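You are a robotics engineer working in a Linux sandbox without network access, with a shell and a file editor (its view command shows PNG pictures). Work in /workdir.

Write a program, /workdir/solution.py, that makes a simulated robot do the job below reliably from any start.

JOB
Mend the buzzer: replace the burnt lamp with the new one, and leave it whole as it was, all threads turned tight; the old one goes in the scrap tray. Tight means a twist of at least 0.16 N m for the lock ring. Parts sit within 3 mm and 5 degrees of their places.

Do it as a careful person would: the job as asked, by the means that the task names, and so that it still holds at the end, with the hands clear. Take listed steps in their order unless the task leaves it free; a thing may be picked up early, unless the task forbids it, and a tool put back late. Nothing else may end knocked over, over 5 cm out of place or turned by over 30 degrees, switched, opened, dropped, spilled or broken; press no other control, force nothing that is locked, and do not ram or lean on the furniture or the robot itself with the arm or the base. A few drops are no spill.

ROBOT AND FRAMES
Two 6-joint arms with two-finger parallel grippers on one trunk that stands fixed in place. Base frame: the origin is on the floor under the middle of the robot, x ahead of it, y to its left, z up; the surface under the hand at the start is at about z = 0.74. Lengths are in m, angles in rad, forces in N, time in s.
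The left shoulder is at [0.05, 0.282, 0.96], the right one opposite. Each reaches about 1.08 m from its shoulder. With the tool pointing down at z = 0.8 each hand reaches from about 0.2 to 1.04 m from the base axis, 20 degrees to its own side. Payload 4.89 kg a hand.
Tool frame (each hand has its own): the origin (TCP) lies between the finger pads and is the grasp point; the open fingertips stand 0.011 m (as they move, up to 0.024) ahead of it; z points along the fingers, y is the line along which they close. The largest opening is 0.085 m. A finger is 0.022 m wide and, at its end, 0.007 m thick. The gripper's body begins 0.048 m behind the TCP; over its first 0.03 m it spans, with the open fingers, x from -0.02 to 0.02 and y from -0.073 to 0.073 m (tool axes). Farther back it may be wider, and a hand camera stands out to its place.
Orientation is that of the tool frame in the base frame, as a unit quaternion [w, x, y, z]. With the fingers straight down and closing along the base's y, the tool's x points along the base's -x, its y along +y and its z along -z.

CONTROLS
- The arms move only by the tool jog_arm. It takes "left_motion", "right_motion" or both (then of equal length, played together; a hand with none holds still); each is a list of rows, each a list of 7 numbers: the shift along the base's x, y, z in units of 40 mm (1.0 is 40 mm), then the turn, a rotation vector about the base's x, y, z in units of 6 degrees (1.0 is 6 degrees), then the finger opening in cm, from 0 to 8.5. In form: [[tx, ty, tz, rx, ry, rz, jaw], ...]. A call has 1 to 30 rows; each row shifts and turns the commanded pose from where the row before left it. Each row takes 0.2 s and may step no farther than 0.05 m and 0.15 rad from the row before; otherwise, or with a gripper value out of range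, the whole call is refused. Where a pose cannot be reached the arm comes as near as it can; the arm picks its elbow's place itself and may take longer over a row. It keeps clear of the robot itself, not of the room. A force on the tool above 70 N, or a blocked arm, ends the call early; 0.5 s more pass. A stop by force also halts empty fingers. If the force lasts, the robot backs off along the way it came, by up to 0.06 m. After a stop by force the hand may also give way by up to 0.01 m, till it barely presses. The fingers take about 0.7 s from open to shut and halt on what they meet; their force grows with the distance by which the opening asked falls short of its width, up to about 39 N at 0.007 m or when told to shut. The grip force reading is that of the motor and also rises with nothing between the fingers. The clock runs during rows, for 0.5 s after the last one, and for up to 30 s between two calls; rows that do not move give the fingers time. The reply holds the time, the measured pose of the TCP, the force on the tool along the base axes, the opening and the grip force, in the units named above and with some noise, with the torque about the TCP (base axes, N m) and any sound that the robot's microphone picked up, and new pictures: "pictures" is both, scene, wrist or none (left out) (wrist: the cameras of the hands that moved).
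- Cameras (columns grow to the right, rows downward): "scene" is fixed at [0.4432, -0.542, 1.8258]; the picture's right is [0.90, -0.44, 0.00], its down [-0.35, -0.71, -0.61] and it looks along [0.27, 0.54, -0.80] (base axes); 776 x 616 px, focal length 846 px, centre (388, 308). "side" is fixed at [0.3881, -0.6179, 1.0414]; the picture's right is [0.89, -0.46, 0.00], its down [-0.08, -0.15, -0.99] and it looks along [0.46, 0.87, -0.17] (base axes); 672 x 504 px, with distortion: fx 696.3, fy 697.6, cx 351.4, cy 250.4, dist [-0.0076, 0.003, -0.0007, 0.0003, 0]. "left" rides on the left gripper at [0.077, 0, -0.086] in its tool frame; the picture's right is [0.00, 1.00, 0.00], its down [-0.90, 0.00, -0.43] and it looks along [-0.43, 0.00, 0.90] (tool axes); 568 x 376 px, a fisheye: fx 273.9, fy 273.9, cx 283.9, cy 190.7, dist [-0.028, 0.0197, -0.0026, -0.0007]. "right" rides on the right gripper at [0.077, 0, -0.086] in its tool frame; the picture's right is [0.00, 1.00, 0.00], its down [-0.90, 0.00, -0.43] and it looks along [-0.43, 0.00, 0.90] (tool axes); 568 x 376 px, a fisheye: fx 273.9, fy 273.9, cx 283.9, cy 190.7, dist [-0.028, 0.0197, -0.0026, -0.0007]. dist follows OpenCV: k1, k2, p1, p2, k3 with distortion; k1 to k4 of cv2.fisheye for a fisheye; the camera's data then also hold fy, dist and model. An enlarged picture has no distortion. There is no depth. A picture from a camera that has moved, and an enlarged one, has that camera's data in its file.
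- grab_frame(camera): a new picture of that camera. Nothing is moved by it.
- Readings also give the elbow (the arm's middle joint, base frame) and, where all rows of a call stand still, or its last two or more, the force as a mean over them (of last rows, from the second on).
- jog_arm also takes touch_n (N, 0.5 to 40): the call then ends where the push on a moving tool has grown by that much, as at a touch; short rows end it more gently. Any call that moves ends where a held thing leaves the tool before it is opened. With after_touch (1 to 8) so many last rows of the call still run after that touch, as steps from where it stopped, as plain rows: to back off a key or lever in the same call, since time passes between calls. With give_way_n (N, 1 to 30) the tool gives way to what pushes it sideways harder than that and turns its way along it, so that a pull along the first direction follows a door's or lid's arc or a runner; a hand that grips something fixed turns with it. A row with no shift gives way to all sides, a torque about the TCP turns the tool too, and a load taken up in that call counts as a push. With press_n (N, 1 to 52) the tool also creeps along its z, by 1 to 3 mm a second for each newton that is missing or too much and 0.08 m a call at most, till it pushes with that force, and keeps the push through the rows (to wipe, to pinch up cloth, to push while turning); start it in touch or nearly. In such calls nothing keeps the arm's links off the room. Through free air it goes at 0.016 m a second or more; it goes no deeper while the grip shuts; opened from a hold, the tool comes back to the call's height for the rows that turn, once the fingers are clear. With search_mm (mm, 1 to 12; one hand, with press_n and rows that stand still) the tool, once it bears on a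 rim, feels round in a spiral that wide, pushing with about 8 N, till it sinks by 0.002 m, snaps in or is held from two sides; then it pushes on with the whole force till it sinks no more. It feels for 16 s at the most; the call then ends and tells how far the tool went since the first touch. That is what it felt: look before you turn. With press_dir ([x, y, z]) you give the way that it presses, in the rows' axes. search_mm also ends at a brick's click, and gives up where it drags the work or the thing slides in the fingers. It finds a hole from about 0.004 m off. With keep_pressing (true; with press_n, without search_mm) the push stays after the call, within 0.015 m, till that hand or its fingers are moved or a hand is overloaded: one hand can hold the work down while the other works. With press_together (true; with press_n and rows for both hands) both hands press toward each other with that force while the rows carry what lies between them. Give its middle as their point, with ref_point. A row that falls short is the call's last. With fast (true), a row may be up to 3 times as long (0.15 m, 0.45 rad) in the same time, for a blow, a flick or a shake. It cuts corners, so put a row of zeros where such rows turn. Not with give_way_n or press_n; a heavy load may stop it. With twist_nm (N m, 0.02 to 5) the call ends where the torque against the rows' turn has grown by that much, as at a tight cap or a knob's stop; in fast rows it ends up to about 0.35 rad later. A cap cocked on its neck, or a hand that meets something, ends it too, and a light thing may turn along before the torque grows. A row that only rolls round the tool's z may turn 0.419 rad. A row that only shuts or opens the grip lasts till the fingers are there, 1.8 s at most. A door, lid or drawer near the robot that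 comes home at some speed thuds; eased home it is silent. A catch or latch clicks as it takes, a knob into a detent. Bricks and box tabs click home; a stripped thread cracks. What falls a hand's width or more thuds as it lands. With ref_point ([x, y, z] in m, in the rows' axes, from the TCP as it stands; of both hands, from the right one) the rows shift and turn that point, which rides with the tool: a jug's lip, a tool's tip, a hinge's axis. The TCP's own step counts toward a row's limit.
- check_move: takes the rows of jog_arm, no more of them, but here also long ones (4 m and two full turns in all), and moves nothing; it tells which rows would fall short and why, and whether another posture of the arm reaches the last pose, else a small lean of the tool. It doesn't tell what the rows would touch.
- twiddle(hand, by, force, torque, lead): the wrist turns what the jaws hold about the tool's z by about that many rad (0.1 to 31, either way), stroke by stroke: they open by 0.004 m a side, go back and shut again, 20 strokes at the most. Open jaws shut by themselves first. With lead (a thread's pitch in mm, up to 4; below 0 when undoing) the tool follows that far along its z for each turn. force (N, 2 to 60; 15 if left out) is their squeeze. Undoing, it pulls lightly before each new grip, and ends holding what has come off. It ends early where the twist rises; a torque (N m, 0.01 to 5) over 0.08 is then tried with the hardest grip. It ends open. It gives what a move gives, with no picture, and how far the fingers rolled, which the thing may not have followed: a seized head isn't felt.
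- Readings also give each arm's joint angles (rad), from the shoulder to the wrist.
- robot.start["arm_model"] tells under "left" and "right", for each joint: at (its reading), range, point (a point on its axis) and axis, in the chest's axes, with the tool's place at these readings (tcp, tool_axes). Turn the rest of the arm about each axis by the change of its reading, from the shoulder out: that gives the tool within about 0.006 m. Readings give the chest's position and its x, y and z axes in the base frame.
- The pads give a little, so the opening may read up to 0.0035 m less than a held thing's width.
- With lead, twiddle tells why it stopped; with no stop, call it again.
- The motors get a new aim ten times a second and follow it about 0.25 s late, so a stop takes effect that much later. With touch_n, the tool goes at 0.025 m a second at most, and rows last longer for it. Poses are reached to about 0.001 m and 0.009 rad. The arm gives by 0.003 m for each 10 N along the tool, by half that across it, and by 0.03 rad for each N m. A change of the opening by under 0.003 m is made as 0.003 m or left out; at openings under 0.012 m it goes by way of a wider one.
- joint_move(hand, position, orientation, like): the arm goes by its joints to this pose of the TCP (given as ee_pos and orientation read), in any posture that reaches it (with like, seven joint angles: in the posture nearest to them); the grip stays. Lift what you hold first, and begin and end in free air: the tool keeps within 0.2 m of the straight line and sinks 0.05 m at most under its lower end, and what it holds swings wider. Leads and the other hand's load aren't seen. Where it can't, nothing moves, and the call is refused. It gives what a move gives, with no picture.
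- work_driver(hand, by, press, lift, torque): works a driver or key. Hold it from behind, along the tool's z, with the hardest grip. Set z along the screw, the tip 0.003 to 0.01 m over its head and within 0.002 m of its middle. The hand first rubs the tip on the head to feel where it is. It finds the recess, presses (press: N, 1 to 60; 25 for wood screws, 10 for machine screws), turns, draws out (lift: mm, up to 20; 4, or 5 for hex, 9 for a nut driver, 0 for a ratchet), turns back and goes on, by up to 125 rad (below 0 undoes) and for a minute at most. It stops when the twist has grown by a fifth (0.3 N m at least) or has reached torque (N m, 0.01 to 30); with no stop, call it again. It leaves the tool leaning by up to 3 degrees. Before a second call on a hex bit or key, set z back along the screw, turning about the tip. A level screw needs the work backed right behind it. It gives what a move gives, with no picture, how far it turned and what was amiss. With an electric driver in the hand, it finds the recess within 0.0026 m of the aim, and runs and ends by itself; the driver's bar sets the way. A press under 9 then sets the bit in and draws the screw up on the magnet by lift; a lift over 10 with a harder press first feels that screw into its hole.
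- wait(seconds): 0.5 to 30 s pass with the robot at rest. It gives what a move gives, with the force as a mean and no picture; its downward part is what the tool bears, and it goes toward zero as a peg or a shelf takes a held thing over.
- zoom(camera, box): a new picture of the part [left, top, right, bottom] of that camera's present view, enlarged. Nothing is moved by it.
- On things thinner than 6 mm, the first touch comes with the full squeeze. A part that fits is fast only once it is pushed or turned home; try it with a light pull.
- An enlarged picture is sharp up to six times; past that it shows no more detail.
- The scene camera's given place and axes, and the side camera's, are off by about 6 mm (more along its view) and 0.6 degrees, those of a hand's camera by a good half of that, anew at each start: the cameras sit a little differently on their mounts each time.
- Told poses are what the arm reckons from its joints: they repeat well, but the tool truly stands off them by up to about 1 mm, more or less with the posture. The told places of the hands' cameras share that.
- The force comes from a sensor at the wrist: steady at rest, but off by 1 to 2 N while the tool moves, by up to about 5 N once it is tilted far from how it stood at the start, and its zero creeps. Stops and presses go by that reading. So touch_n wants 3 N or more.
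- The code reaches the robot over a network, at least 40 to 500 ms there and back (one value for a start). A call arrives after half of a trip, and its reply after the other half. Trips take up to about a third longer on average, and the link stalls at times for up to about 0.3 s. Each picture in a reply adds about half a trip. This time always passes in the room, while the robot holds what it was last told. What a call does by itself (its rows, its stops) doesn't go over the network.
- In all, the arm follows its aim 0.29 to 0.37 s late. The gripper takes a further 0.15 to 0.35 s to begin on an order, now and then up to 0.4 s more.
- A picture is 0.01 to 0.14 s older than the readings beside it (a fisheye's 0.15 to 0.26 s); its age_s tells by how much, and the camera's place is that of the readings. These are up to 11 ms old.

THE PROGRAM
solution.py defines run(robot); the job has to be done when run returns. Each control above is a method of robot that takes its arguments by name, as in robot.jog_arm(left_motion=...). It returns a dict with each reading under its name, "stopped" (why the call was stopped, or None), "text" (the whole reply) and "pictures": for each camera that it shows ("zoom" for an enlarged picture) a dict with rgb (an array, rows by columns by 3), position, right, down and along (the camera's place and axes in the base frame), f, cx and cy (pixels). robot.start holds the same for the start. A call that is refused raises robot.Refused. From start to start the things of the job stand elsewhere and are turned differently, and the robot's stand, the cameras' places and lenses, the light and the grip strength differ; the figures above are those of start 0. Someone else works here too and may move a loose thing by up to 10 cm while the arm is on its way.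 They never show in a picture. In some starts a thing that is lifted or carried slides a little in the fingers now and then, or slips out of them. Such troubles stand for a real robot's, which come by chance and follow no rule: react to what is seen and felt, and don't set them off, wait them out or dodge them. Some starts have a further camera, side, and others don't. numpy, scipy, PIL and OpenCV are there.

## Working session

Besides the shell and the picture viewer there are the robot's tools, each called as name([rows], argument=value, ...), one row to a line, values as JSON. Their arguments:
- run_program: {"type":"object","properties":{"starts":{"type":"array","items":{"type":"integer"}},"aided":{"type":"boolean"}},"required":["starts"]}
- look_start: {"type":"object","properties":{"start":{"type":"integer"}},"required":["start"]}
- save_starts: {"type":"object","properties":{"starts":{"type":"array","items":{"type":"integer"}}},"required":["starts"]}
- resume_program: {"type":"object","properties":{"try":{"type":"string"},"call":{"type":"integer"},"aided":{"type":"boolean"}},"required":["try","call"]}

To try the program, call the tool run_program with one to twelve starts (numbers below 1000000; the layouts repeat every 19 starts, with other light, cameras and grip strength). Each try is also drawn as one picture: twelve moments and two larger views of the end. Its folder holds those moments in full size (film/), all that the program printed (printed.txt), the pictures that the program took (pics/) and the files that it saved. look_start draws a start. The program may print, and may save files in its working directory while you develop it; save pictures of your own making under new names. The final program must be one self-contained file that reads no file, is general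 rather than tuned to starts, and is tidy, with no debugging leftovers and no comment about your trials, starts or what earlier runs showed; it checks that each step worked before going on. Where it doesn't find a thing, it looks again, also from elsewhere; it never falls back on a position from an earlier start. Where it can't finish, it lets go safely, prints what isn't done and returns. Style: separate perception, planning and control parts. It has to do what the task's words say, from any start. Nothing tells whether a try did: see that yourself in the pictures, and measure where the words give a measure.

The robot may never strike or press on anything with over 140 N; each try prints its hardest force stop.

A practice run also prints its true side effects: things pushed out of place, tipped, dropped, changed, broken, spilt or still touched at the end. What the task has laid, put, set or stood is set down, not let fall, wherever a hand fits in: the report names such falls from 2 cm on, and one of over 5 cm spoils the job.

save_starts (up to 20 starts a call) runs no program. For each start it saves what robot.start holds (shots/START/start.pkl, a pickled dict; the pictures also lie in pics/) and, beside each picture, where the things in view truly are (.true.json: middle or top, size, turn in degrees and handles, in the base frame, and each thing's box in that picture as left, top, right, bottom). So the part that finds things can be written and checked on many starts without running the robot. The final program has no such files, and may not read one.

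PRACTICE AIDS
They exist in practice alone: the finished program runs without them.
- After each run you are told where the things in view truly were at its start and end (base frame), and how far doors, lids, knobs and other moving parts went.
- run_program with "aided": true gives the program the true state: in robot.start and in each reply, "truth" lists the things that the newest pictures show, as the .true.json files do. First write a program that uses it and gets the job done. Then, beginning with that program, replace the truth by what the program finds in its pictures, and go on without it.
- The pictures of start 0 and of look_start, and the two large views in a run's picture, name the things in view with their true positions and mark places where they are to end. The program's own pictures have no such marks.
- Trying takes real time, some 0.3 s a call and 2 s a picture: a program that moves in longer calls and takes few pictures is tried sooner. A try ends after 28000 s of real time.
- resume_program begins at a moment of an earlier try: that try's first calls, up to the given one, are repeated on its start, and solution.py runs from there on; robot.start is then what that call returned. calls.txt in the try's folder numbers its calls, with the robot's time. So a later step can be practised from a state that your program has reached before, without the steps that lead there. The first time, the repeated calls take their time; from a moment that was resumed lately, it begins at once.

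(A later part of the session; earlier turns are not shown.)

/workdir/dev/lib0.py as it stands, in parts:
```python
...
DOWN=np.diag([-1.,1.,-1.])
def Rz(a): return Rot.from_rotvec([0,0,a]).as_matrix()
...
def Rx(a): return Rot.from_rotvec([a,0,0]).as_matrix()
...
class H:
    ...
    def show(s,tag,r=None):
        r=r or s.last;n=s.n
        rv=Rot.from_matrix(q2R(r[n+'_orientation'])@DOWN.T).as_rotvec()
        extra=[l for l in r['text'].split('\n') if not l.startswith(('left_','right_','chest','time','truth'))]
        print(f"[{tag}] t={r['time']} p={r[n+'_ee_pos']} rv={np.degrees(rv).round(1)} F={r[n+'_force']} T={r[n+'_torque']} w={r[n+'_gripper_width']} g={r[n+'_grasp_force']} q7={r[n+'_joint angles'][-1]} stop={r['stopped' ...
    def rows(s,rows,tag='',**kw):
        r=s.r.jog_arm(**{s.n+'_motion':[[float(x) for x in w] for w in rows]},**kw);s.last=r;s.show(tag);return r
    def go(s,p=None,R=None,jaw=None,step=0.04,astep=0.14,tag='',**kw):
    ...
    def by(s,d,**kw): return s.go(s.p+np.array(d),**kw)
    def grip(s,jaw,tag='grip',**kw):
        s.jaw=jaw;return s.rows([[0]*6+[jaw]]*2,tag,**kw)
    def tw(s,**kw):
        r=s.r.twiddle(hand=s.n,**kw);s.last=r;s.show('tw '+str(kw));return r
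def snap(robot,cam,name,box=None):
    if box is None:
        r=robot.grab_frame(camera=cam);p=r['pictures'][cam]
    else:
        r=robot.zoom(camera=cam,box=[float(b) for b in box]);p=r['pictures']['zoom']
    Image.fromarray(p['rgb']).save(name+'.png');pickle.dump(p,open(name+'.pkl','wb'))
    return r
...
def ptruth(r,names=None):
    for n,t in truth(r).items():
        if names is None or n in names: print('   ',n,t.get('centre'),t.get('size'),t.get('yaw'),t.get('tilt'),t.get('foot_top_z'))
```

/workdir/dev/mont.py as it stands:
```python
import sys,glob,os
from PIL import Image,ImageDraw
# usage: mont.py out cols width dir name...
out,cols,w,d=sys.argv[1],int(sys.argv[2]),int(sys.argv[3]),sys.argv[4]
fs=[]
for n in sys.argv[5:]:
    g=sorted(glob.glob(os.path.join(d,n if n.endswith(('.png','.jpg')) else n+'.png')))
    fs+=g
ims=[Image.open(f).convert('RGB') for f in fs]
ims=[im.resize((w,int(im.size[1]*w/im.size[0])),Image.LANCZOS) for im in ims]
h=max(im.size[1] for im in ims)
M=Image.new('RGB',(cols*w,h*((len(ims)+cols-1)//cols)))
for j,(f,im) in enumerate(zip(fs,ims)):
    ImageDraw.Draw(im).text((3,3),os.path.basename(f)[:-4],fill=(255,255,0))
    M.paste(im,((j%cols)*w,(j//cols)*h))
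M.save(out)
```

```bash
cd /workdir && cat > dev/e3.py <<'E'
def run(robot):
    h=H(robot,'right');h.jaw=5.0
    c=np.array([0.785,0,0])
    h.go([0.62,-0.05,0.878],DOWN,tag='carry')
    snap(robot,'right','ring_held')
    h.go([0.62,-0.05,0.775],DOWN,tag='carry')
    h.go([0.62,-0.05,0.75],DOWN,step=0.002,touch_n=4,tag='set')
    h.grip(8.0)
    h.go([0.62,-0.05,0.88],DOWN,tag='up')
    ptruth(snap(robot,'right','ring_down'),['lock ring'])
    h.go([0.785,0,0.88],DOWN,tag='over')
    snap(robot,'side','dome_bare',[360,300,480,400])
    h.go([0.785,0,0.822],DOWN,jaw=6.5,tag='dn')
    h.grip(4.0)
    for k in range(3): h.by([0,0,0.002],tag='pull')
    h.by([0,0,0.05],step=0.01,touch_n=15,tag='lift')
    snap(robot,'right','dome_held')
    ptruth(snap(robot,'side','old',[360,280,480,400]))
    h.go([0.62,0.07,0.88],DOWN,tag='carry')
    h.go([0.62,0.07,0.785],DOWN,tag='carry')
    h.go([0.62,0.07,0.76],DOWN,step=0.002,touch_n=4,tag='set')
    h.grip(7.0)
    h.go([0.62,0.07,0.88],DOWN,tag='up')
    h.go([0.785,0,0.86],DOWN,tag='over')
    snap(robot,'right','old_w')
    snap(robot,'right','old_wz',[234,150,334,230])
E
cat dev/lib0.py dev/e3.py > solution.py; cat runs/004_start0/calls.txt
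```

```text
1 1.5 s jog_arm
2 3.9 s jog_arm
3 4.0 s grab_frame
4 4.2 s zoom
5 6.2 s jog_arm
6 6.3 s zoom
7 8.2 s jog_arm
8 8.3 s zoom
9 8.6 s grab_frame
10 15.3 s twiddle
11 15.4 s zoom
12 84.9 s twiddle
13 109.3 s twiddle
14 109.4 s zoom
15 128.7 s twiddle
16 128.8 s zoom
17 132.1 s jog_arm
18 132.2 s zoom
19 132.5 s grab_frame
```

resume_program(try="runs/004_start0", call=17, aided=true)

```text
start 0: the program ran to its end; ended at 165 s after 25 calls; force stops 0; side effects: none; picture: runs/005_start0/film.png
truly, at the start (base frame, m): red dome middle [0.785, 0.0, 0.811], turned -90.0 degrees; new lamp middle [0.849, -0.123, 0.747], turned -22.0 degrees; lock ring middle [0.785, 0.0, 0.79], turned -90.0 degrees; buzz scrap top [0.75, 0.25, 0.744], turned -101.0 degrees; scrap tray middle [0.75, 0.25, 0.754], turned -101.0 degrees; lamp holder middle [0.765, -0.2, 0.748], turned -90.0 degrees; buzzer base middle [0.785, 0.0, 0.768], turned -90.0 degrees
truly, at the end (base frame, m): red dome middle [0.619, 0.07, 0.761], turned -90.0 degrees; new lamp middle [0.849, -0.123, 0.747], turned -22.0 degrees; lock ring middle [0.619, -0.05, 0.748], turned 150.0 degrees; burnt lamp middle [0.785, 0.0, 0.804], turned -90.0 degrees; buzz scrap top [0.75, 0.25, 0.744], turned -101.0 degrees; buzzer base middle [0.785, 0.0, 0.768], turned -90.0 degrees; lamp holder middle [0.765, -0.2, 0.748], turned -90.0 degrees; scrap tray middle [0.75, 0.25, 0.754], turned -101.0 degrees; leaflet middle [1.064, 0.084, 0.873], turned -82.0 degrees
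turn about the tool's z of: [2.618, -3.316]"]
[lift] t=153.6 p=[0.7858, 0.0002, 0.878] rv=[-0.1 -0.3  0.3] F=[-0.4, 0.0, -0.1] T=[0.0, -0.05, -0.02] w=0.0431 g=18.0 q7=0.361 stop=None ["right joints allow a turn about the tool's z of: [2.618, -3.316]"]
    red dome [0.785, 0.001, 0.867] [0.049, 0.049, 0.042] -90.0 0 [0.846, 0.888]
    new lamp [0.849, -0.123, 0.747] [0.015, 0.015, 0.036] -22.0 90 [0.74, 0.755]
    lock ring [0.619, -0.05, 0.748] [0.06, 0.06, 0.017] 150.0 0 [0.74, 0.757]
    burnt lamp [0.785, 0.0, 0.804] [0.015, 0.015, 0.036] -90.0 0 [0.786, 0.823]
    buzz scrap None [0.122, 0.092] -101.0 None None
    buzzer base [0.785, 0.0, 0.768] [0.15, 0.12, 0.056] -90.0 0 [0.74, 0.796]
    lamp holder [0.765, -0.2, 0.748] [0.11, 0.05, 0.016] -90.0 0 [0.74, 0.756]
    scrap tray [0.75, 0.25, 0.754] [0.13, 0.1, 0.028] -101.0 0 [0.74, 0.768]
    leaflet [1.064, 0.084, 0.873] [0.42, 0.193, 0.265] -82.0 0 [0.74, 1.005]
[carry] t=155.9 p=[0.6199, 0.0707, 0.8799] rv=[ 0.  -0.1 -0.2] F=[-0.1, -0.2, 0.5] T=[0.03, -0.01, -0.01] w=0.0431 g=18.0 q7=0.543 stop=None ["right joints allow a turn about the tool's z of: [2.443, -3.491]"]
[carry] t=157.5 p=[0.6197, 0.0697, 0.7846] rv=[ 0.2  0.2 -0.3] F=[-0.3, 0.3, 0.9] T=[-0.05, -0.02, 0.0] w=0.0431 g=17.9 q7=0.541 stop=None ["right joints allow a turn about the tool's z of: [2.443, -3.491]"]
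[set] t=160.1 p=[0.6195, 0.0698, 0.772] rv=[ 0.  -0.1  0.2] F=[0.3, 0.5, 1.1] T=[-0.05, -0.01, 0.01] w=0.0431 g=18.3 q7=0.534 stop=stopped in row 10 (right hand): the force on the tool changed by as much as was asked; the commanded pose now lies on the row's line, as far along as the tool got ["right joints allow a turn about the tool's z of: [2.443, -3.491]", "stopped in row 10 (right hand): the force on the tool changed by as much as was asked; the commanded pose now lies on the row's line, as far along as the tool got"]
[grip] t=161.7 p=[0.6195, 0.0698, 0.772] rv=[ 0.  -0.1  0.2] F=[-0.1, 0.1, 0.6] T=[-0.02, -0.03, 0.02] w=0.0705 g=0.2 q7=0.534 stop=None ["right joints allow a turn about the tool's z of: [2.443, -3.491]"]
[up] t=163.2 p=[0.6201, 0.0698, 0.8803] rv=[0.  0.3 0.3] F=[-0.7, 0.4, -0.2] T=[-0.05, -0.08, -0.03] w=0.0705 g=0.2 q7=0.532 stop=None ["right joints allow a turn about the tool's z of: [2.443, -3.491]"]
[over] t=165.0 p=[0.7852, -0.0007, 0.8591] rv=[-0.3  0.2 -0.2] F=[-0.1, -0.3, 0.3] T=[0.03, -0.02, 0.02] w=0.0705 g=0.0 q7=0.368 stop=None ["right joints allow a turn about the tool's z of: [2.618, -3.316]"]
```

```bash
cd /workdir && d=$(ls -d runs/* | tail -1); sed 's/\["right joints allow.*//' $d/printed.txt | cut -c1-260;  python3 dev/mont.py tmp/a.png 3 560 $d ring_held dome_held old_w dome_bare old old_wz
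```

```text
[carry] t=136.3 p=[0.62, -0.0493, 0.8781] rv=[0.  0.  0.2] F=[0.2, 0.4, 0.0] T=[-0.04, 0.04, 0.0] w=0.0597 g=38.3 q7=0.382 stop=None 
[carry] t=137.9 p=[0.6196, -0.0501, 0.7747] rv=[-0.1  0.2 -0.2] F=[0.4, 0.4, 0.4] T=[-0.05, 0.06, 0.02] w=0.0597 g=38.4 q7=0.387 stop=None 
[set] t=139.9 p=[0.6201, -0.0499, 0.7664] rv=[-0.2  0.2 -0.2] F=[-0.1, 0.4, 0.6] T=[-0.08, -0.04, 0.04] w=0.0597 g=37.6 q7=0.387 stop=stopped in row 7 (right hand): the force on the tool changed by as much as was asked; the commanded pose now lies on the row's
[grip] t=141.4 p=[0.62, -0.05, 0.7664] rv=[ 0.3  0.  -0.2] F=[0.2, 0.6, 0.1] T=[-0.09, 0.03, 0.02] w=0.0808 g=0.1 q7=0.386 stop=None 
[up] t=142.8 p=[0.6197, -0.0501, 0.8802] rv=[-0.3 -0.2  0.3] F=[0.1, -0.1, -0.5] T=[0.0, 0.04, -0.02] w=0.0804 g=0.0 q7=0.38 stop=None 
    lock ring [0.619, -0.05, 0.748] [0.06, 0.06, 0.017] 150.0 0 [0.74, 0.757]
[over] t=144.8 p=[0.7844, -0.0002, 0.88] rv=[ 0.1  0.3 -0.2] F=[-0.6, 0.1, 0.7] T=[-0.02, -0.09, 0.0] w=0.0804 g=0.1 q7=0.368 stop=None 
[dn] t=146.3 p=[0.7855, 0.0006, 0.8224] rv=[-0.1 -0.3 -0.2] F=[-0.5, -0.5, 0.2] T=[0.07, -0.08, 0.02] w=0.0655 g=0.1 q7=0.37 stop=None 
[grip] t=148.0 p=[0.7856, 0.0003, 0.8222] rv=[-0.1 -0.3  0.3] F=[-0.7, -0.3, 0.5] T=[0.06, -0.09, 0.01] w=0.0431 g=18.0 q7=0.361 stop=None 
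[pull] t=149.0 p=[0.7859, 0.0004, 0.8243] rv=[-0.1 -0.3  0.3] F=[-0.2, -0.1, 0.3] T=[0.01, -0.02, 0.0] w=0.0431 g=18.5 q7=0.361 stop=None 
[pull] t=149.9 p=[0.7856, 0.0005, 0.8263] rv=[-0.1 -0.3  0.3] F=[-0.6, -0.1, 0.1] T=[0.0, -0.08, -0.02] w=0.0431 g=18.2 q7=0.361 stop=None 
[pull] t=150.9 p=[0.7859, 0.0, 0.8282] rv=[-0.1 -0.3  0.3] F=[-0.1, -0.5, -0.2] T=[0.07, -0.02, -0.01] w=0.0431 g=18.9 q7=0.361 stop=None 
[lift] t=153.6 p=[0.7858, 0.0002, 0.878] rv=[-0.1 -0.3  0.3] F=[-0.4, 0.0, -0.1] T=[0.0, -0.05, -0.02] w=0.0431 g=18.0 q7=0.361 stop=None 
    red dome [0.785, 0.001, 0.867] [0.049, 0.049, 0.042] -90.0 0 [0.846, 0.888]
    new lamp [0.849, -0.123, 0.747] [0.015, 0.015, 0.036] -22.0 90 [0.74, 0.755]
    lock ring [0.619, -0.05, 0.748] [0.06, 0.06, 0.017] 150.0 0 [0.74, 0.757]
    burnt lamp [0.785, 0.0, 0.804] [0.015, 0.015, 0.036] -90.0 0 [0.786, 0.823]
    buzz scrap None [0.122, 0.092] -101.0 None None
    buzzer base [0.785, 0.0, 0.768] [0.15, 0.12, 0.056] -90.0 0 [0.74, 0.796]
    lamp holder [0.765, -0.2, 0.748] [0.11, 0.05, 0.016] -90.0 0 [0.74, 0.756]
    scrap tray [0.75, 0.25, 0.754] [0.13, 0.1, 0.028] -101.0 0 [0.74, 0.768]
    leaflet [1.064, 0.084, 0.873] [0.42, 0.193, 0.265] -82.0 0 [0.74, 1.005]
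[carry] t=155.9 p=[0.6199, 0.0707, 0.8799] rv=[ 0.  -0.1 -0.2] F=[-0.1, -0.2, 0.5] T=[0.03, -0.01, -0.01] w=0.0431 g=18.0 q7=0.543 stop=None 
[carry] t=157.5 p=[0.6197, 0.0697, 0.7846] rv=[ 0.2  0.2 -0.3] F=[-0.3, 0.3, 0.9] T=[-0.05, -0.02, 0.0] w=0.0431 g=17.9 q7=0.541 stop=None 
[set] t=160.1 p=[0.6195, 0.0698, 0.772] rv=[ 0.  -0.1  0.2] F=[0.3, 0.5, 1.1] T=[-0.05, -0.01, 0.01] w=0.0431 g=18.3 q7=0.534 stop=stopped in row 10 (right hand): the force on the tool changed by as much as was asked; the commanded pose now lies on the row's l
[grip] t=161.7 p=[0.6195, 0.0698, 0.772] rv=[ 0.  -0.1  0.2] F=[-0.1, 0.1, 0.6] T=[-0.02, -0.03, 0.02] w=0.0705 g=0.2 q7=0.534 stop=None 
[up] t=163.2 p=[0.6201, 0.0698, 0.8803] rv=[0.  0.3 0.3] F=[-0.7, 0.4, -0.2] T=[-0.05, -0.08, -0.03] w=0.0705 g=0.2 q7=0.532 stop=None 
[over] t=165.0 p=[0.7852, -0.0007, 0.8591] rv=[-0.3  0.2 -0.2] F=[-0.1, -0.3, 0.3] T=[0.03, -0.02, 0.02] w=0.0705 g=0.0 q7=0.368 stop=None 
```

View /workdir/tmp/a.png

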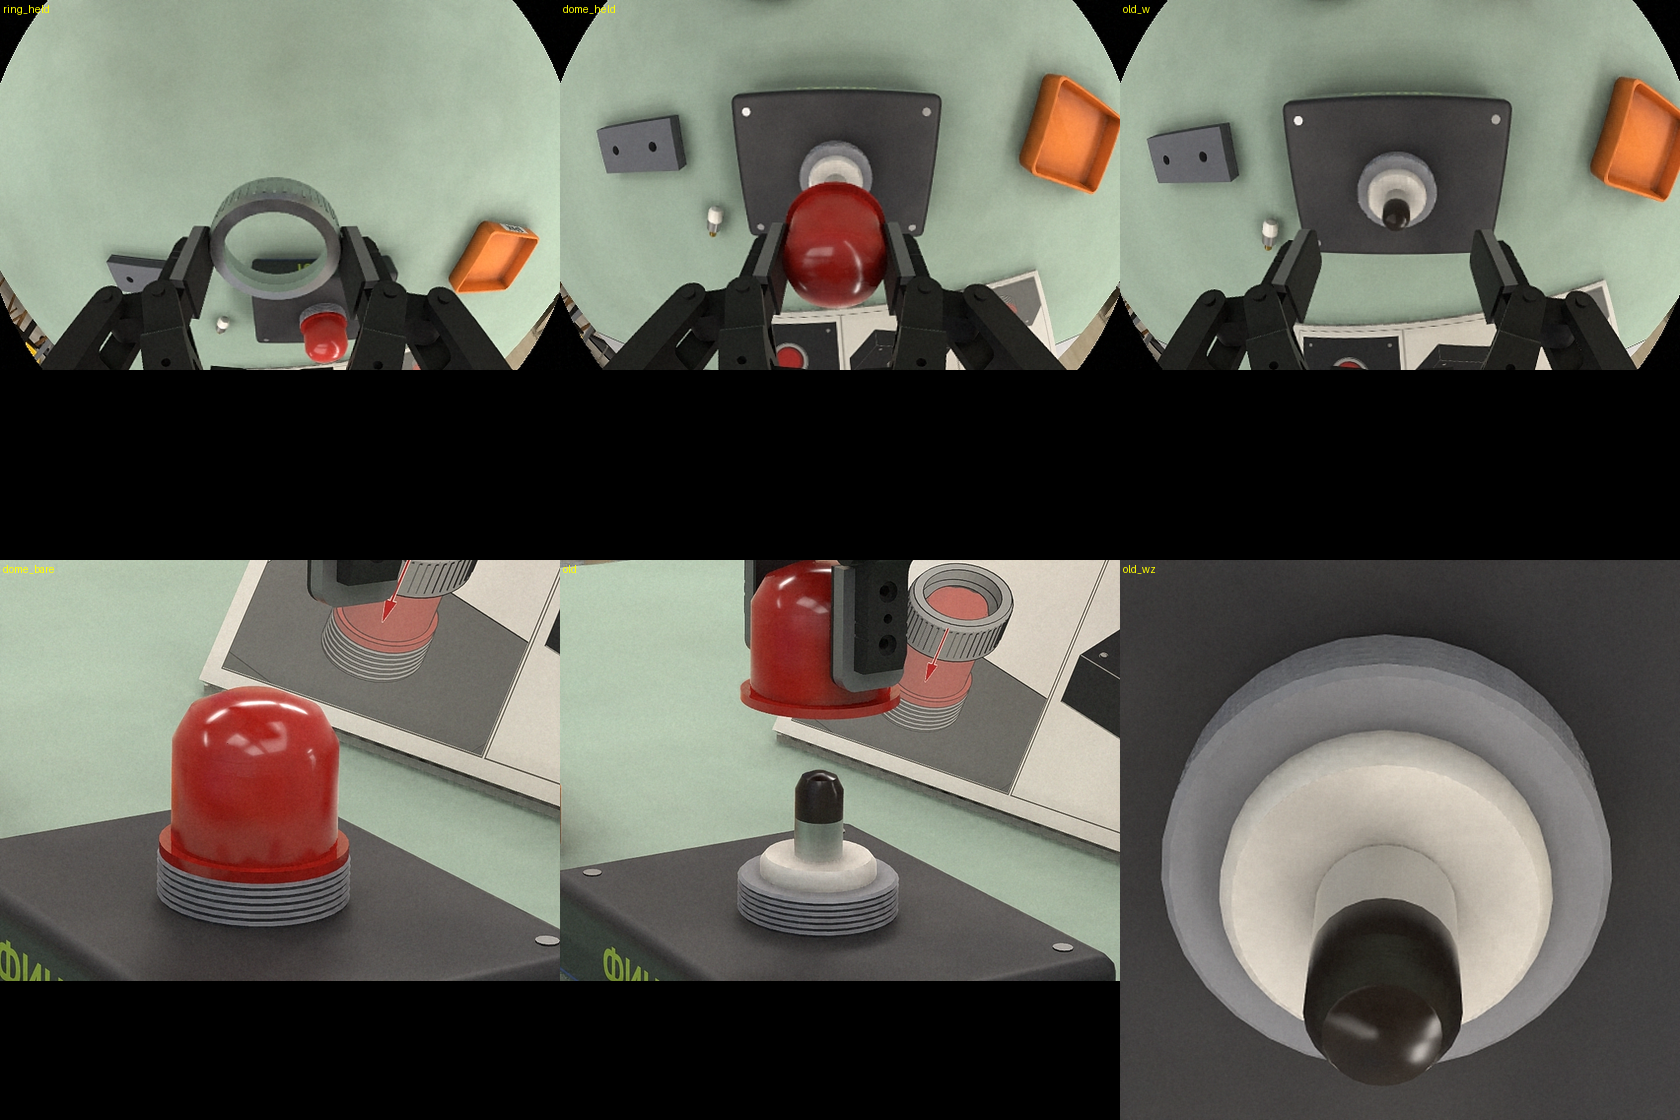

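```bash
cd /workdir && sed -i "s/if not l.startswith(('left_','right_','chest','time','truth'))/if not l.startswith(('left_','right_','chest','time','truth','stopped','left j','right j'))/; s/stop={r\['stopped'\]}/stop={str(r['stopped'])[:70]}/" dev/lib0.py && cat > dev/e4.py <<'E'
def run(robot):
    h=H(robot,'right')
    h.go([0.785,0,0.86],DOWN,jaw=3.5,tag='over')
    h.go([0.785,0,0.827],DOWN,tag='dn',step=0.01)
    h.grip(0)
    snap(robot,'side','g',[360,280,480,400])
    for k in range(3):
        h.rows([[0,0,0,0,0,1,0]]*2+[[0]*7]*2,tag='ccw')
    ptruth(snap(robot,'right','g_w'),['burnt lamp'])
    for k in range(3):
        h.rows([[0,0,0,0,0,-1,0]]*2+[[0]*7]*2,tag='cw')
    for k in range(14):
        r=h.rows([[0,0,0.001/0.04,0,0,0,0]]+[[0]*7]*2,tag='pull')
        if abs(r['right_force'][2])>35:break
    ptruth(snap(robot,'side','p',[360,280,480,400]),['burnt lamp','buzzer base'])
E
cat dev/lib0.py dev/e4.py > solution.py; tail -4 runs/005_start0/calls.txt
```

```text
39 163.2 s jog_arm
40 165.0 s jog_arm
41 165.1 s grab_frame
42 165.3 s zoom
```

resume_program(try="runs/005_start0", call=40, aided=true)

```text
start 0: the program ran to its end; ended at 199 s after 26 calls; force stops 0; side effects: buzz burnt is still touched; picture: runs/006_start0/film.png
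truly, at the start (base frame, m): red dome middle [0.785, 0.0, 0.811], turned -90.0 degrees; new lamp middle [0.849, -0.123, 0.747], turned -22.0 degrees; lock ring middle [0.785, 0.0, 0.79], turned -90.0 degrees; buzz scrap top [0.75, 0.25, 0.744], turned -101.0 degrees; scrap tray middle [0.75, 0.25, 0.754], turned -101.0 degrees; lamp holder middle [0.765, -0.2, 0.748], turned -90.0 degrees; buzzer base middle [0.785, 0.0, 0.768], turned -90.0 degrees
truly, at the end (base frame, m): red dome middle [0.619, 0.07, 0.761], turned -90.0 degrees; new lamp middle [0.849, -0.123, 0.747], turned -22.0 degrees; lock ring middle [0.619, -0.05, 0.748], turned 150.0 degrees; burnt lamp middle [0.785, 0.0, 0.814], turned -95.0 degrees; buzz scrap top [0.75, 0.25, 0.744], turned -101.0 degrees; buzzer base middle [0.785, 0.0, 0.777], turned -91.0 degrees; lamp holder middle [0.765, -0.2, 0.748], turned -90.0 degrees; scrap tray middle [0.75, 0.25, 0.754], turned -101.0 degrees; leaflet middle [1.064, 0.084, 0.873], turned -82.0 degrees
 w=0.0148 g=38.6 q7=-0.059 stop=None []
[cw] t=178.3 p=[0.7845, -0.0006, 0.8266] rv=[-0.3 -0.1 12.2] F=[0.5, -3.1, 0.6] T=[-0.1, -0.05, 0.02] w=0.0148 g=38.6 q7=0.152 stop=None []
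[cw] t=179.8 p=[0.7844, -0.0005, 0.8266] rv=[-0.2 -0.3  0.2] F=[-2.5, -3.0, 0.8] T=[-0.11, -0.02, 0.01] w=0.0148 g=38.8 q7=0.361 stop=None []
[pull] t=181.2 p=[0.7844, -0.0005, 0.8266] rv=[-0.1 -0.3  0.2] F=[-2.0, -2.5, 0.6] T=[-0.13, -0.04, 0.02] w=0.0148 g=38.8 q7=0.361 stop=None []
[pull] t=182.5 p=[0.7845, -0.0005, 0.8266] rv=[-0.1 -0.3  0.2] F=[-1.6, -2.1, -1.4] T=[-0.14, -0.06, 0.02] w=0.0148 g=39.4 q7=0.361 stop=None []
[pull] t=183.9 p=[0.7845, -0.0005, 0.8266] rv=[-0.1 -0.3  0.2] F=[-1.3, -2.5, -3.6] T=[-0.08, -0.06, 0.02] w=0.0148 g=38.4 q7=0.361 stop=None []
[pull] t=185.2 p=[0.7845, -0.0005, 0.8266] rv=[-0.1 -0.3  0.2] F=[-1.0, -2.4, -6.0] T=[-0.11, -0.06, 0.01] w=0.0148 g=38.9 q7=0.361 stop=None []
[pull] t=186.6 p=[0.7846, 0.0002, 0.827] rv=[ 0.  -0.2  0.2] F=[-0.7, 0.3, -11.7] T=[-0.03, -0.06, 0.01] w=0.0148 g=38.9 q7=0.361 stop=None []
[pull] t=187.9 p=[0.7848, 0.0, 0.8286] rv=[-0.1 -0.2  0.2] F=[-0.1, 0.0, -12.3] T=[-0.01, -0.01, -0.01] w=0.0148 g=38.4 q7=0.361 stop=None []
[pull] t=189.3 p=[0.7846, 0.0005, 0.8295] rv=[-0.1 -0.2  0.2] F=[-0.4, 0.0, -13.8] T=[-0.01, -0.05, -0.01] w=0.0148 g=39.3 q7=0.361 stop=None []
[pull] t=190.7 p=[0.7848, 0.0006, 0.83] rv=[-0.1 -0.2  0.2] F=[-0.2, -0.2, -13.7] T=[0.01, -0.02, -0.01] w=0.0148 g=39.2 q7=0.361 stop=None []
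[pull] t=192.1 p=[0.7851, 0.0002, 0.8312] rv=[-0.1 -0.2  0.2] F=[0.0, -0.3, -13.9] T=[0.03, -0.01, -0.01] w=0.0148 g=38.8 q7=0.361 stop=None []
[pull] t=193.4 p=[0.7846, 0.0011, 0.8328] rv=[-0.1 -0.2  0.2] F=[-0.4, -0.2, -13.7] T=[0.02, -0.04, -0.01] w=0.0148 g=38.8 q7=0.363 stop=None []
[pull] t=194.8 p=[0.7848, 0.0009, 0.8336] rv=[-0.1 -0.2  0.2] F=[-0.4, -0.4, -13.6] T=[0.04, -0.04, -0.02] w=0.0148 g=38.8 q7=0.363 stop=None []
[pull] t=196.1 p=[0.785, 0.0007, 0.8348] rv=[-0.1 -0.2  0.2] F=[-0.6, -0.7, -13.5] T=[0.1, -0.07, -0.02] w=0.0148 g=38.6 q7=0.363 stop=None []
[pull] t=197.5 p=[0.785, 0.0007, 0.8348] rv=[-0.1 -0.2  0.2] F=[-0.4, -0.6, -13.4] T=[0.09, -0.04, -0.02] w=0.0148 g=39.1 q7=0.363 stop=None []
[pull] t=198.8 p=[0.7848, -0.0003, 0.8361] rv=[-0.1 -0.2  0.2] F=[-0.4, -0.1, -13.8] T=[0.02, -0.04, -0.02] w=0.0148 g=38.2 q7=0.361 stop=None []
    burnt lamp [0.785, 0.0, 0.814] [0.015, 0.015, 0.036] -95.0 0 [0.795, 0.832]
    buzzer base [0.785, 0.0, 0.777] [0.15, 0.12, 0.056] -91.0 0 [0.749, 0.805]
```

```bash
cd /workdir && d=$(ls -d runs/* | tail -1); cat $d/printed.txt | cut -c1-200
```

```text
[over] t=166.6 p=[0.7858, 0.0, 0.86] rv=[ 0.2 -0.1 -0.2] F=[0.2, -0.3, -0.3] T=[0.04, 0.03, 0.0] w=0.0355 g=0.0 q7=0.367 stop=None []
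[dn] t=168.1 p=[0.7847, 0.0005, 0.8269] rv=[ 0.2 -0.1 -0.2] F=[0.0, 0.4, -0.1] T=[-0.05, 0.0, 0.02] w=0.0355 g=0.0 q7=0.368 stop=None []
[grip] t=169.9 p=[0.7846, -0.0006, 0.8266] rv=[ 0.  -0.1  0.3] F=[-0.6, -2.9, 0.0] T=[-0.04, -0.02, 0.0] w=0.0148 g=38.4 q7=0.36 stop=None []
[ccw] t=171.8 p=[0.7845, -0.0006, 0.8266] rv=[-0.2 -0.1 11.9] F=[-0.1, -4.2, 0.1] T=[0.03, -0.03, -0.01] w=0.0148 g=38.5 q7=0.157 stop=None []
[ccw] t=173.3 p=[0.7844, -0.0008, 0.8266] rv=[-0.1 -0.3 24. ] F=[-0.6, -3.3, 0.3] T=[-0.21, -0.08, 0.03] w=0.0148 g=38.8 q7=-0.054 stop=None []
[ccw] t=174.9 p=[0.7844, -0.0009, 0.8265] rv=[-0.2 -0.3 36.1] F=[-0.1, -2.9, 0.3] T=[-0.24, -0.16, 0.05] w=0.0148 g=38.7 q7=-0.265 stop=None []
    burnt lamp [0.785, 0.0, 0.804] [0.015, 0.015, 0.036] -60.0 0 [0.786, 0.823]
[cw] t=176.7 p=[0.7845, -0.0007, 0.8266] rv=[-0.3 -0.2 24.4] F=[0.2, -3.2, 0.0] T=[-0.01, -0.03, 0.03] w=0.0148 g=38.6 q7=-0.059 stop=None []
[cw] t=178.3 p=[0.7845, -0.0006, 0.8266] rv=[-0.3 -0.1 12.2] F=[0.5, -3.1, 0.6] T=[-0.1, -0.05, 0.02] w=0.0148 g=38.6 q7=0.152 stop=None []
[cw] t=179.8 p=[0.7844, -0.0005, 0.8266] rv=[-0.2 -0.3  0.2] F=[-2.5, -3.0, 0.8] T=[-0.11, -0.02, 0.01] w=0.0148 g=38.8 q7=0.361 stop=None []
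[pull] t=181.2 p=[0.7844, -0.0005, 0.8266] rv=[-0.1 -0.3  0.2] F=[-2.0, -2.5, 0.6] T=[-0.13, -0.04, 0.02] w=0.0148 g=38.8 q7=0.361 stop=None []
[pull] t=182.5 p=[0.7845, -0.0005, 0.8266] rv=[-0.1 -0.3  0.2] F=[-1.6, -2.1, -1.4] T=[-0.14, -0.06, 0.02] w=0.0148 g=39.4 q7=0.361 stop=None []
[pull] t=183.9 p=[0.7845, -0.0005, 0.8266] rv=[-0.1 -0.3  0.2] F=[-1.3, -2.5, -3.6] T=[-0.08, -0.06, 0.02] w=0.0148 g=38.4 q7=0.361 stop=None []
[pull] t=185.2 p=[0.7845, -0.0005, 0.8266] rv=[-0.1 -0.3  0.2] F=[-1.0, -2.4, -6.0] T=[-0.11, -0.06, 0.01] w=0.0148 g=38.9 q7=0.361 stop=None []
[pull] t=186.6 p=[0.7846, 0.0002, 0.827] rv=[ 0.  -0.2  0.2] F=[-0.7, 0.3, -11.7] T=[-0.03, -0.06, 0.01] w=0.0148 g=38.9 q7=0.361 stop=None []
[pull] t=187.9 p=[0.7848, 0.0, 0.8286] rv=[-0.1 -0.2  0.2] F=[-0.1, 0.0, -12.3] T=[-0.01, -0.01, -0.01] w=0.0148 g=38.4 q7=0.361 stop=None []
[pull] t=189.3 p=[0.7846, 0.0005, 0.8295] rv=[-0.1 -0.2  0.2] F=[-0.4, 0.0, -13.8] T=[-0.01, -0.05, -0.01] w=0.0148 g=39.3 q7=0.361 stop=None []
[pull] t=190.7 p=[0.7848, 0.0006, 0.83] rv=[-0.1 -0.2  0.2] F=[-0.2, -0.2, -13.7] T=[0.01, -0.02, -0.01] w=0.0148 g=39.2 q7=0.361 stop=None []
[pull] t=192.1 p=[0.7851, 0.0002, 0.8312] rv=[-0.1 -0.2  0.2] F=[0.0, -0.3, -13.9] T=[0.03, -0.01, -0.01] w=0.0148 g=38.8 q7=0.361 stop=None []
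[pull] t=193.4 p=[0.7846, 0.0011, 0.8328] rv=[-0.1 -0.2  0.2] F=[-0.4, -0.2, -13.7] T=[0.02, -0.04, -0.01] w=0.0148 g=38.8 q7=0.363 stop=None []
[pull] t=194.8 p=[0.7848, 0.0009, 0.8336] rv=[-0.1 -0.2  0.2] F=[-0.4, -0.4, -13.6] T=[0.04, -0.04, -0.02] w=0.0148 g=38.8 q7=0.363 stop=None []
[pull] t=196.1 p=[0.785, 0.0007, 0.8348] rv=[-0.1 -0.2  0.2] F=[-0.6, -0.7, -13.5] T=[0.1, -0.07, -0.02] w=0.0148 g=38.6 q7=0.363 stop=None []
[pull] t=197.5 p=[0.785, 0.0007, 0.8348] rv=[-0.1 -0.2  0.2] F=[-0.4, -0.6, -13.4] T=[0.09, -0.04, -0.02] w=0.0148 g=39.1 q7=0.363 stop=None []
[pull] t=198.8 p=[0.7848, -0.0003, 0.8361] rv=[-0.1 -0.2  0.2] F=[-0.4, -0.1, -13.8] T=[0.02, -0.04, -0.02] w=0.0148 g=38.2 q7=0.361 stop=None []
    burnt lamp [0.785, 0.0, 0.814] [0.015, 0.015, 0.036] -95.0 0 [0.795, 0.832]
    buzzer base [0.785, 0.0, 0.777] [0.15, 0.12, 0.056] -91.0 0 [0.749, 0.805]
```

```bash
cd /workdir && cat > dev/e5.py <<'E'
def run(robot):
    h=H(robot,'right')
    h.go([0.785,0,0.86],DOWN,jaw=3.5,tag='over')
    h.go([0.785,0.0005,0.827],DOWN,tag='dn',step=0.01)
    h.grip(0)
    for k in range(5):
        r=h.tw(by=-4.0,force=30,lead=-1)
        ptruth(snap(robot,'side',f'tw{k}',[380,310,450,380]),['burnt lamp','buzzer base'])
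        if r['stopped']: break
    if r['stopped']:
        h.jaw=0
        h.by([0,0,0.03],step=0.005,touch_n=8)
        ptruth(snap(robot,'side',f'out',[380,280,450,380]),['burnt lamp','buzzer base'])
E
cat dev/lib0.py dev/e5.py > solution.py
```

```text
(no output)
```

resume_program(try="runs/005_start0", call=40, aided=true)

```text
start 0: the program ran to its end; ended at 336 s after 13 calls; force stops 0; side effects: none; picture: runs/007_start0/film.png
truly, at the start (base frame, m): red dome middle [0.785, 0.0, 0.811], turned -90.0 degrees; new lamp middle [0.849, -0.123, 0.747], turned -22.0 degrees; lock ring middle [0.785, 0.0, 0.79], turned -90.0 degrees; buzz scrap top [0.75, 0.25, 0.744], turned -101.0 degrees; scrap tray middle [0.75, 0.25, 0.754], turned -101.0 degrees; lamp holder middle [0.765, -0.2, 0.748], turned -90.0 degrees; buzzer base middle [0.785, 0.0, 0.768], turned -90.0 degrees
truly, at the end (base frame, m): red dome middle [0.619, 0.07, 0.761], turned -90.0 degrees; new lamp middle [0.849, -0.123, 0.747], turned -22.0 degrees; lock ring middle [0.619, -0.05, 0.748], turned 150.0 degrees; burnt lamp middle [0.785, 0.0, 0.804], turned -112.0 degrees; buzz scrap top [0.75, 0.25, 0.744], turned -101.0 degrees; buzzer base middle [0.785, 0.0, 0.768], turned -90.0 degrees; lamp holder middle [0.765, -0.2, 0.748], turned -90.0 degrees; scrap tray middle [0.75, 0.25, 0.754], turned -101.0 degrees; leaflet middle [1.064, 0.084, 0.873], turned -82.0 degrees
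[over] t=166.6 p=[0.7858, 0.0, 0.86] rv=[ 0.2 -0.1 -0.2] F=[0.2, -0.3, -0.3] T=[0.04, 0.03, 0.0] w=0.0355 g=0.0 q7=0.367 stop=None []
[dn] t=168.1 p=[0.7847, 0.0005, 0.8268] rv=[ 0.2 -0.1 -0.2] F=[0.0, 0.4, -0.2] T=[-0.06, -0.01, 0.02] w=0.0355 g=0.0 q7=0.368 stop=None []
[grip] t=169.9 p=[0.7846, -0.0006, 0.8265] rv=[ 0.  -0.1  0.3] F=[-0.6, -2.9, -0.1] T=[-0.05, -0.02, 0.0] w=0.0148 g=38.4 q7=0.36 stop=None []
[tw {'by': -4.0, 'force': 30, 'lead': -1}] t=196.0 p=[0.7848, -0.0009, 0.8276] rv=[-0.2 -0.1 48. ] F=[0.2, -0.1, 0.5] T=[0.01, 0.03, 0.01] w=0.0228 g=0.0 q7=-0.473 stop=None ['fingers rolled: -3.997', 'strokes: 3']
    burnt lamp [0.785, 0.0, 0.804] [0.015, 0.015, 0.036] 49.0 0 [0.786, 0.823]
    buzzer base [0.785, 0.0, 0.768] [0.15, 0.12, 0.056] -90.0 0 [0.74, 0.796]
[tw {'by': -4.0, 'force': 30, 'lead': -1}] t=229.4 p=[0.7851, -0.0006, 0.8278] rv=[-0.4 -0.1 97.2] F=[-0.6, 0.5, 0.3] T=[-0.07, -0.08, 0.01] w=0.0228 g=0.0 q7=-1.332 stop=None ['fingers rolled: -3.997', 'strokes: 4']
    burnt lamp [0.785, 0.0, 0.804] [0.015, 0.015, 0.036] -166.0 0 [0.786, 0.823]
    buzzer base [0.785, 0.0, 0.768] [0.15, 0.12, 0.056] -90.0 0 [0.74, 0.796]
[tw {'by': -4.0, 'force': 30, 'lead': -1}] t=259.3 p=[0.7847, -0.0003, 0.8281] rv=[ -0.2   0.  146.3] F=[-0.2, 0.0, -0.1] T=[0.01, -0.02, 0.0] w=0.0236 g=0.0 q7=-2.189 stop=None ['fingers rolled: -3.997', 'strokes: 3']
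    burnt lamp [0.785, 0.0, 0.804] [0.015, 0.015, 0.036] -31.0 0 [0.786, 0.823]
    buzzer base [0.785, 0.0, 0.768] [0.15, 0.12, 0.056] -90.0 0 [0.74, 0.796]
[tw {'by': -4.0, 'force': 30, 'lead': -1}] t=302.2 p=[0.7849, -0.0005, 0.8284] rv=[ 0.   0.  15.4] F=[-0.5, 0.6, 0.3] T=[-0.08, -0.08, 0.01] w=0.0224 g=0.0 q7=0.096 stop=None ['fingers rolled: -3.997', 'strokes: 4']
    burnt lamp [0.785, 0.0, 0.804] [0.015, 0.015, 0.036] 108.0 0 [0.786, 0.823]
    buzzer base [0.785, 0.0, 0.768] [0.15, 0.12, 0.056] -90.0 0 [0.74, 0.796]
[tw {'by': -4.0, 'force': 30, 'lead': -1}] t=335.6 p=[0.7851, -0.0002, 0.8287] rv=[ 0.1 -0.4 64.3] F=[0.1, 0.1, -0.1] T=[-0.02, 0.01, -0.01] w=0.0228 g=0.0 q7=-0.759 stop=None ['fingers rolled: -3.997', 'strokes: 4']
    burnt lamp [0.785, 0.0, 0.804] [0.015, 0.015, 0.036] -112.0 0 [0.786, 0.823]
    buzzer base [0.785, 0.0, 0.768] [0.15, 0.12, 0.056] -90.0 0 [0.74, 0.796]
```

```bash
cd /workdir && cat > dev/e6.py <<'E'
def run(robot):
    h=H(robot,'right');L=H(robot,'left')
    c=np.array([0.785,0,0])
    b=np.radians(45);bl=np.radians(30)
    RH=Rx(b)@Rz(np.pi/2)@DOWN
    RL=Rx(-bl)@Rz(-np.pi/2)@DOWN
    h.go([0.785,-0.03,0.88],Rz(np.pi/2)@DOWN,jaw=6.6,tag='turn')
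    tip=np.array([0.785,-0.003,0.78])
    p=tip-RH@np.array([0.011,0,0.018])
    h.go(p+[0,0,0.06],RH,tag='lean')
    h.go(p+[0,0,0.008],RH,tag='near')
    h.go(p+[0,0,-0.008],RH,step=0.002,touch_n=5,tag='touch')
    h.rows([[0]*6+[h.jaw]]*8,tag='press',press_n=30,press_dir=[0,0,-1],keep_pressing=True)
    ptruth(snap(robot,'side','hold',[280,220,520,420]),['buzzer base'])
    snap(robot,'right','hold_w')
    g=np.array([0.785,0,0.810])-RL@np.array([0,0,0.014])
    L.last=h.last
    L.go(g-RL[:,2]*0.08,RL,jaw=3.0,tag='Lpre')
    snap(robot,'left','pre_w')
    L.go(g,RL,step=0.01,touch_n=6,tag='Lin')
    h.show('h',L.last)
    snap(robot,'scene','both',[300,250,560,460])
    L.grip(0)
    snap(robot,'left','grip_w')
    for k in range(14):
        r=L.rows([[0,0,0.002/0.04,0,0,0,0]]+[[0]*7]*2,tag='pull')
        print('      right F',r['right_force'],r['right_ee_pos'])
        if abs(r['left_force'][2])>45:break
    ptruth(snap(robot,'scene','pulled',[300,250,560,460]),['burnt lamp','buzzer base'])
    snap(robot,'left','pulled_w')
    snap(robot,'right','pulled_r',[224,170,344,290])
E
cat dev/lib0.py dev/e6.py > solution.py
```

```text
(no output)
```

resume_program(try="runs/005_start0", call=40, aided=true)

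```text
start 0: the program ran to its end; ended at 209 s after 30 calls; force stops 0; side effects: buzz base is still touched; buzz burnt is still touched; picture: runs/008_start0/film.png
truly, at the start (base frame, m): red dome middle [0.785, 0.0, 0.811], turned -90.0 degrees; new lamp middle [0.849, -0.123, 0.747], turned -22.0 degrees; lock ring middle [0.785, 0.0, 0.79], turned -90.0 degrees; buzz scrap top [0.75, 0.25, 0.744], turned -101.0 degrees; scrap tray middle [0.75, 0.25, 0.754], turned -101.0 degrees; lamp holder middle [0.765, -0.2, 0.748], turned -90.0 degrees; buzzer base middle [0.785, 0.0, 0.768], turned -90.0 degrees
truly, at the end (base frame, m): red dome middle [0.619, 0.07, 0.761], turned -90.0 degrees; new lamp middle [0.849, -0.123, 0.747], turned -22.0 degrees; lock ring middle [0.619, -0.05, 0.748], turned 150.0 degrees; burnt lamp middle [0.785, -0.001, 0.831], turned -89.0 degrees; buzz scrap top [0.75, 0.25, 0.744], turned -101.0 degrees; buzzer base middle [0.785, 0.0, 0.768], turned -90.0 degrees; lamp holder middle [0.765, -0.2, 0.748], turned -90.0 degrees; scrap tray middle [0.75, 0.25, 0.754], turned -101.0 degrees; leaflet middle [1.064, 0.084, 0.873], turned -82.0 degrees
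 w=0.0148 g=39.2 q7=-1.326 stop=None []
      right F [-3.4, 0.9, 29.7] [0.7861, -0.0082, 0.7982]
[pull] t=193.5 p=[0.7854, 0.0071, 0.8307] rv=[-23.5 -23.6 -87.7] F=[1.0, -0.1, 0.9] T=[0.11, 0.12, -0.13] w=0.0148 g=38.8 q7=-1.328 stop=None ['heard: pop']
      right F [-2.8, -0.6, 30.9] [0.786, -0.0082, 0.7982]
[pull] t=194.9 p=[0.7853, 0.0074, 0.8321] rv=[-23.5 -23.6 -87.7] F=[0.9, 0.4, 0.7] T=[0.02, 0.12, -0.11] w=0.0148 g=39.1 q7=-1.328 stop=None []
      right F [-4.4, -0.2, 29.9] [0.7859, -0.0082, 0.7982]
[pull] t=197.1 p=[0.7853, 0.0063, 0.8342] rv=[-23.5 -23.6 -87.7] F=[0.7, 0.4, 0.7] T=[0.02, 0.1, -0.11] w=0.0148 g=38.8 q7=-1.326 stop=None []
      right F [-3.8, 0.5, 29.2] [0.7858, -0.0082, 0.7982]
[pull] t=198.5 p=[0.7859, 0.0057, 0.8357] rv=[-23.5 -23.6 -87.7] F=[0.8, 0.2, -0.1] T=[-0.01, 0.12, -0.11] w=0.0148 g=39.0 q7=-1.326 stop=None []
      right F [-2.9, 0.3, 30.0] [0.7858, -0.0082, 0.7982]
[pull] t=199.8 p=[0.7857, 0.0061, 0.8376] rv=[-23.4 -23.6 -87.6] F=[0.8, -0.1, -0.1] T=[0.03, 0.11, -0.13] w=0.0148 g=38.4 q7=-1.326 stop=None []
      right F [-3.2, 0.7, 28.9] [0.7858, -0.0082, 0.7982]
[pull] t=201.2 p=[0.7857, 0.0066, 0.84] rv=[-23.5 -23.6 -87.7] F=[0.1, 0.2, 0.3] T=[0.02, 0.03, -0.06] w=0.0148 g=38.8 q7=-1.326 stop=None []
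      right F [-2.5, -0.3, 30.3] [0.7858, -0.0082, 0.7982]
[pull] t=202.6 p=[0.7855, 0.0062, 0.8419] rv=[-23.5 -23.6 -87.7] F=[0.4, -0.2, 0.6] T=[0.1, 0.08, -0.09] w=0.0148 g=38.7 q7=-1.326 stop=None []
      right F [-3.5, -1.0, 30.6] [0.7858, -0.0082, 0.7982]
[pull] t=203.9 p=[0.7851, 0.0062, 0.8435] rv=[-23.5 -23.6 -87.7] F=[0.3, 0.5, 0.5] T=[0.0, 0.04, -0.08] w=0.0148 g=39.2 q7=-1.326 stop=None []
      right F [-3.5, 0.8, 28.9] [0.7858, -0.0082, 0.7982]
[pull] t=205.3 p=[0.7857, 0.0059, 0.8459] rv=[-23.5 -23.6 -87.7] F=[-0.2, 0.0, 0.1] T=[0.01, -0.01, -0.05] w=0.0148 g=38.7 q7=-1.326 stop=None []
      right F [-3.2, -0.4, 30.8] [0.7858, -0.0082, 0.7982]
[pull] t=206.7 p=[0.7859, 0.0067, 0.8477] rv=[-23.4 -23.6 -87.6] F=[0.3, -0.7, 0.3] T=[0.13, 0.04, -0.08] w=0.0148 g=38.8 q7=-1.326 stop=None []
      right F [-3.9, 0.5, 29.0] [0.7858, -0.0082, 0.7982]
[pull] t=208.1 p=[0.7853, 0.0064, 0.8497] rv=[-23.5 -23.6 -87.7] F=[0.4, -0.9, 0.5] T=[0.17, 0.05, -0.1] w=0.0148 g=38.5 q7=-1.326 stop=None []
      right F [-2.9, 0.5, 29.9] [0.7858, -0.0082, 0.7982]
    burnt lamp [0.785, -0.001, 0.831] [0.015, 0.015, 0.036] -89.0 1 [0.813, 0.85]
    buzzer base [0.785, 0.0, 0.768] [0.15, 0.12, 0.056] -90.0 0 [0.74, 0.796]
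```

```bash
cd /workdir && d=$(ls -d runs/* | tail -1); head -24 $d/printed.txt | cut -c1-230;  python3 dev/mont.py tmp/a.png 3 520 $d hold both pulled_r hold_w pre_w pulled_w
```

```text
[turn] t=168.1 p=[0.785, -0.0305, 0.8802] rv=[ 0.4 -0.1 89.8] F=[0.2, 0.4, -0.9] T=[-0.05, 0.04, -0.02] w=0.0663 g=0.0 q7=-1.241 stop=None []
[lean] t=170.1 p=[0.7852, -0.0077, 0.8603] rv=[ 35.1 -35.   84.9] F=[-1.3, 1.0, -0.7] T=[-0.01, -0.16, -0.16] w=0.0663 g=0.0 q7=-1.365 stop=None []
[near] t=171.2 p=[0.7858, -0.0078, 0.8082] rv=[ 35.3 -35.5  84.9] F=[-1.3, 0.4, -0.9] T=[0.08, -0.15, -0.14] w=0.0663 g=0.1 q7=-1.368 stop=None []
[touch] t=173.5 p=[0.7849, -0.0074, 0.7981] rv=[ 35.2 -35.4  84.8] F=[-2.0, 1.6, 0.1] T=[0.01, -0.23, -0.19] w=0.0663 g=0.0 q7=-1.367 stop=stopped in row 8 (right hand): the force on the tool changed by as muc []
[press] t=175.8 p=[0.7857, -0.008, 0.7984] rv=[ 35.9 -35.8  84.8] F=[-5.5, 1.2, 30.0] T=[0.13, -0.08, -0.62] w=0.0648 g=9.7 q7=-1.372 stop=None []
    buzzer base [0.785, 0.0, 0.768] [0.15, 0.12, 0.056] -90.0 0 [0.74, 0.796]
[Lpre] t=180.5 p=[0.7863, 0.0479, 0.8909] rv=[-23.5 -23.5 -87.6] F=[0.5, 0.0, 0.6] T=[0.04, 0.07, -0.07] w=0.0304 g=0.0 q7=-1.388 stop=None []
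[Lin] t=184.8 p=[0.7854, 0.0074, 0.8225] rv=[-23.5 -23.5 -87.6] F=[0.2, 0.1, 1.7] T=[0.11, 0.05, -0.06] w=0.0304 g=0.1 q7=-1.328 stop=None []
[h] t=184.8 p=[0.7859, -0.0082, 0.7985] rv=[ 35.8 -35.8  84.8] F=[-5.9, -1.0, 30.0] T=[0.08, 0.19, 0.21] w=0.0644 g=8.4 q7=-1.372 stop=None []
[grip] t=187.7 p=[0.7852, 0.0077, 0.8228] rv=[-23.5 -23.5 -87.6] F=[-1.1, 1.1, 2.0] T=[0.12, 0.11, -0.09] w=0.0148 g=38.4 q7=-1.328 stop=None []
[pull] t=189.3 p=[0.7852, 0.0077, 0.8228] rv=[-23.4 -23.4 -87.7] F=[-0.8, 2.6, -3.2] T=[0.12, 0.08, -0.09] w=0.0148 g=38.6 q7=-1.328 stop=None []
      right F [-3.5, 2.0, 29.3] [0.7861, -0.0083, 0.7983]
[pull] t=190.6 p=[0.7852, 0.0076, 0.8229] rv=[-23.4 -23.4 -87.7] F=[-0.1, 2.6, -8.0] T=[0.18, 0.02, -0.07] w=0.0148 g=39.4 q7=-1.328 stop=None []
      right F [-4.2, -0.7, 30.6] [0.7861, -0.0082, 0.7982]
[pull] t=192.0 p=[0.7852, 0.0076, 0.8229] rv=[-23.4 -23.2 -87.5] F=[0.3, 3.2, -11.9] T=[0.19, -0.01, -0.05] w=0.0148 g=39.2 q7=-1.326 stop=None []
      right F [-3.4, 0.9, 29.7] [0.7861, -0.0082, 0.7982]
[pull] t=193.5 p=[0.7854, 0.0071, 0.8307] rv=[-23.5 -23.6 -87.7] F=[1.0, -0.1, 0.9] T=[0.11, 0.12, -0.13] w=0.0148 g=38.8 q7=-1.328 stop=None ['heard: pop']
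      right F [-2.8, -0.6, 30.9] [0.786, -0.0082, 0.7982]
[pull] t=194.9 p=[0.7853, 0.0074, 0.8321] rv=[-23.5 -23.6 -87.7] F=[0.9, 0.4, 0.7] T=[0.02, 0.12, -0.11] w=0.0148 g=39.1 q7=-1.328 stop=None []
      right F [-4.4, -0.2, 29.9] [0.7859, -0.0082, 0.7982]
[pull] t=197.1 p=[0.7853, 0.0063, 0.8342] rv=[-23.5 -23.6 -87.7] F=[0.7, 0.4, 0.7] T=[0.02, 0.1, -0.11] w=0.0148 g=38.8 q7=-1.326 stop=None []
      right F [-3.8, 0.5, 29.2] [0.7858, -0.0082, 0.7982]
[pull] t=198.5 p=[0.7859, 0.0057, 0.8357] rv=[-23.5 -23.6 -87.7] F=[0.8, 0.2, -0.1] T=[-0.01, 0.12, -0.11] w=0.0148 g=39.0 q7=-1.326 stop=None []
      right F [-2.9, 0.3, 30.0] [0.7858, -0.0082, 0.7982]
```

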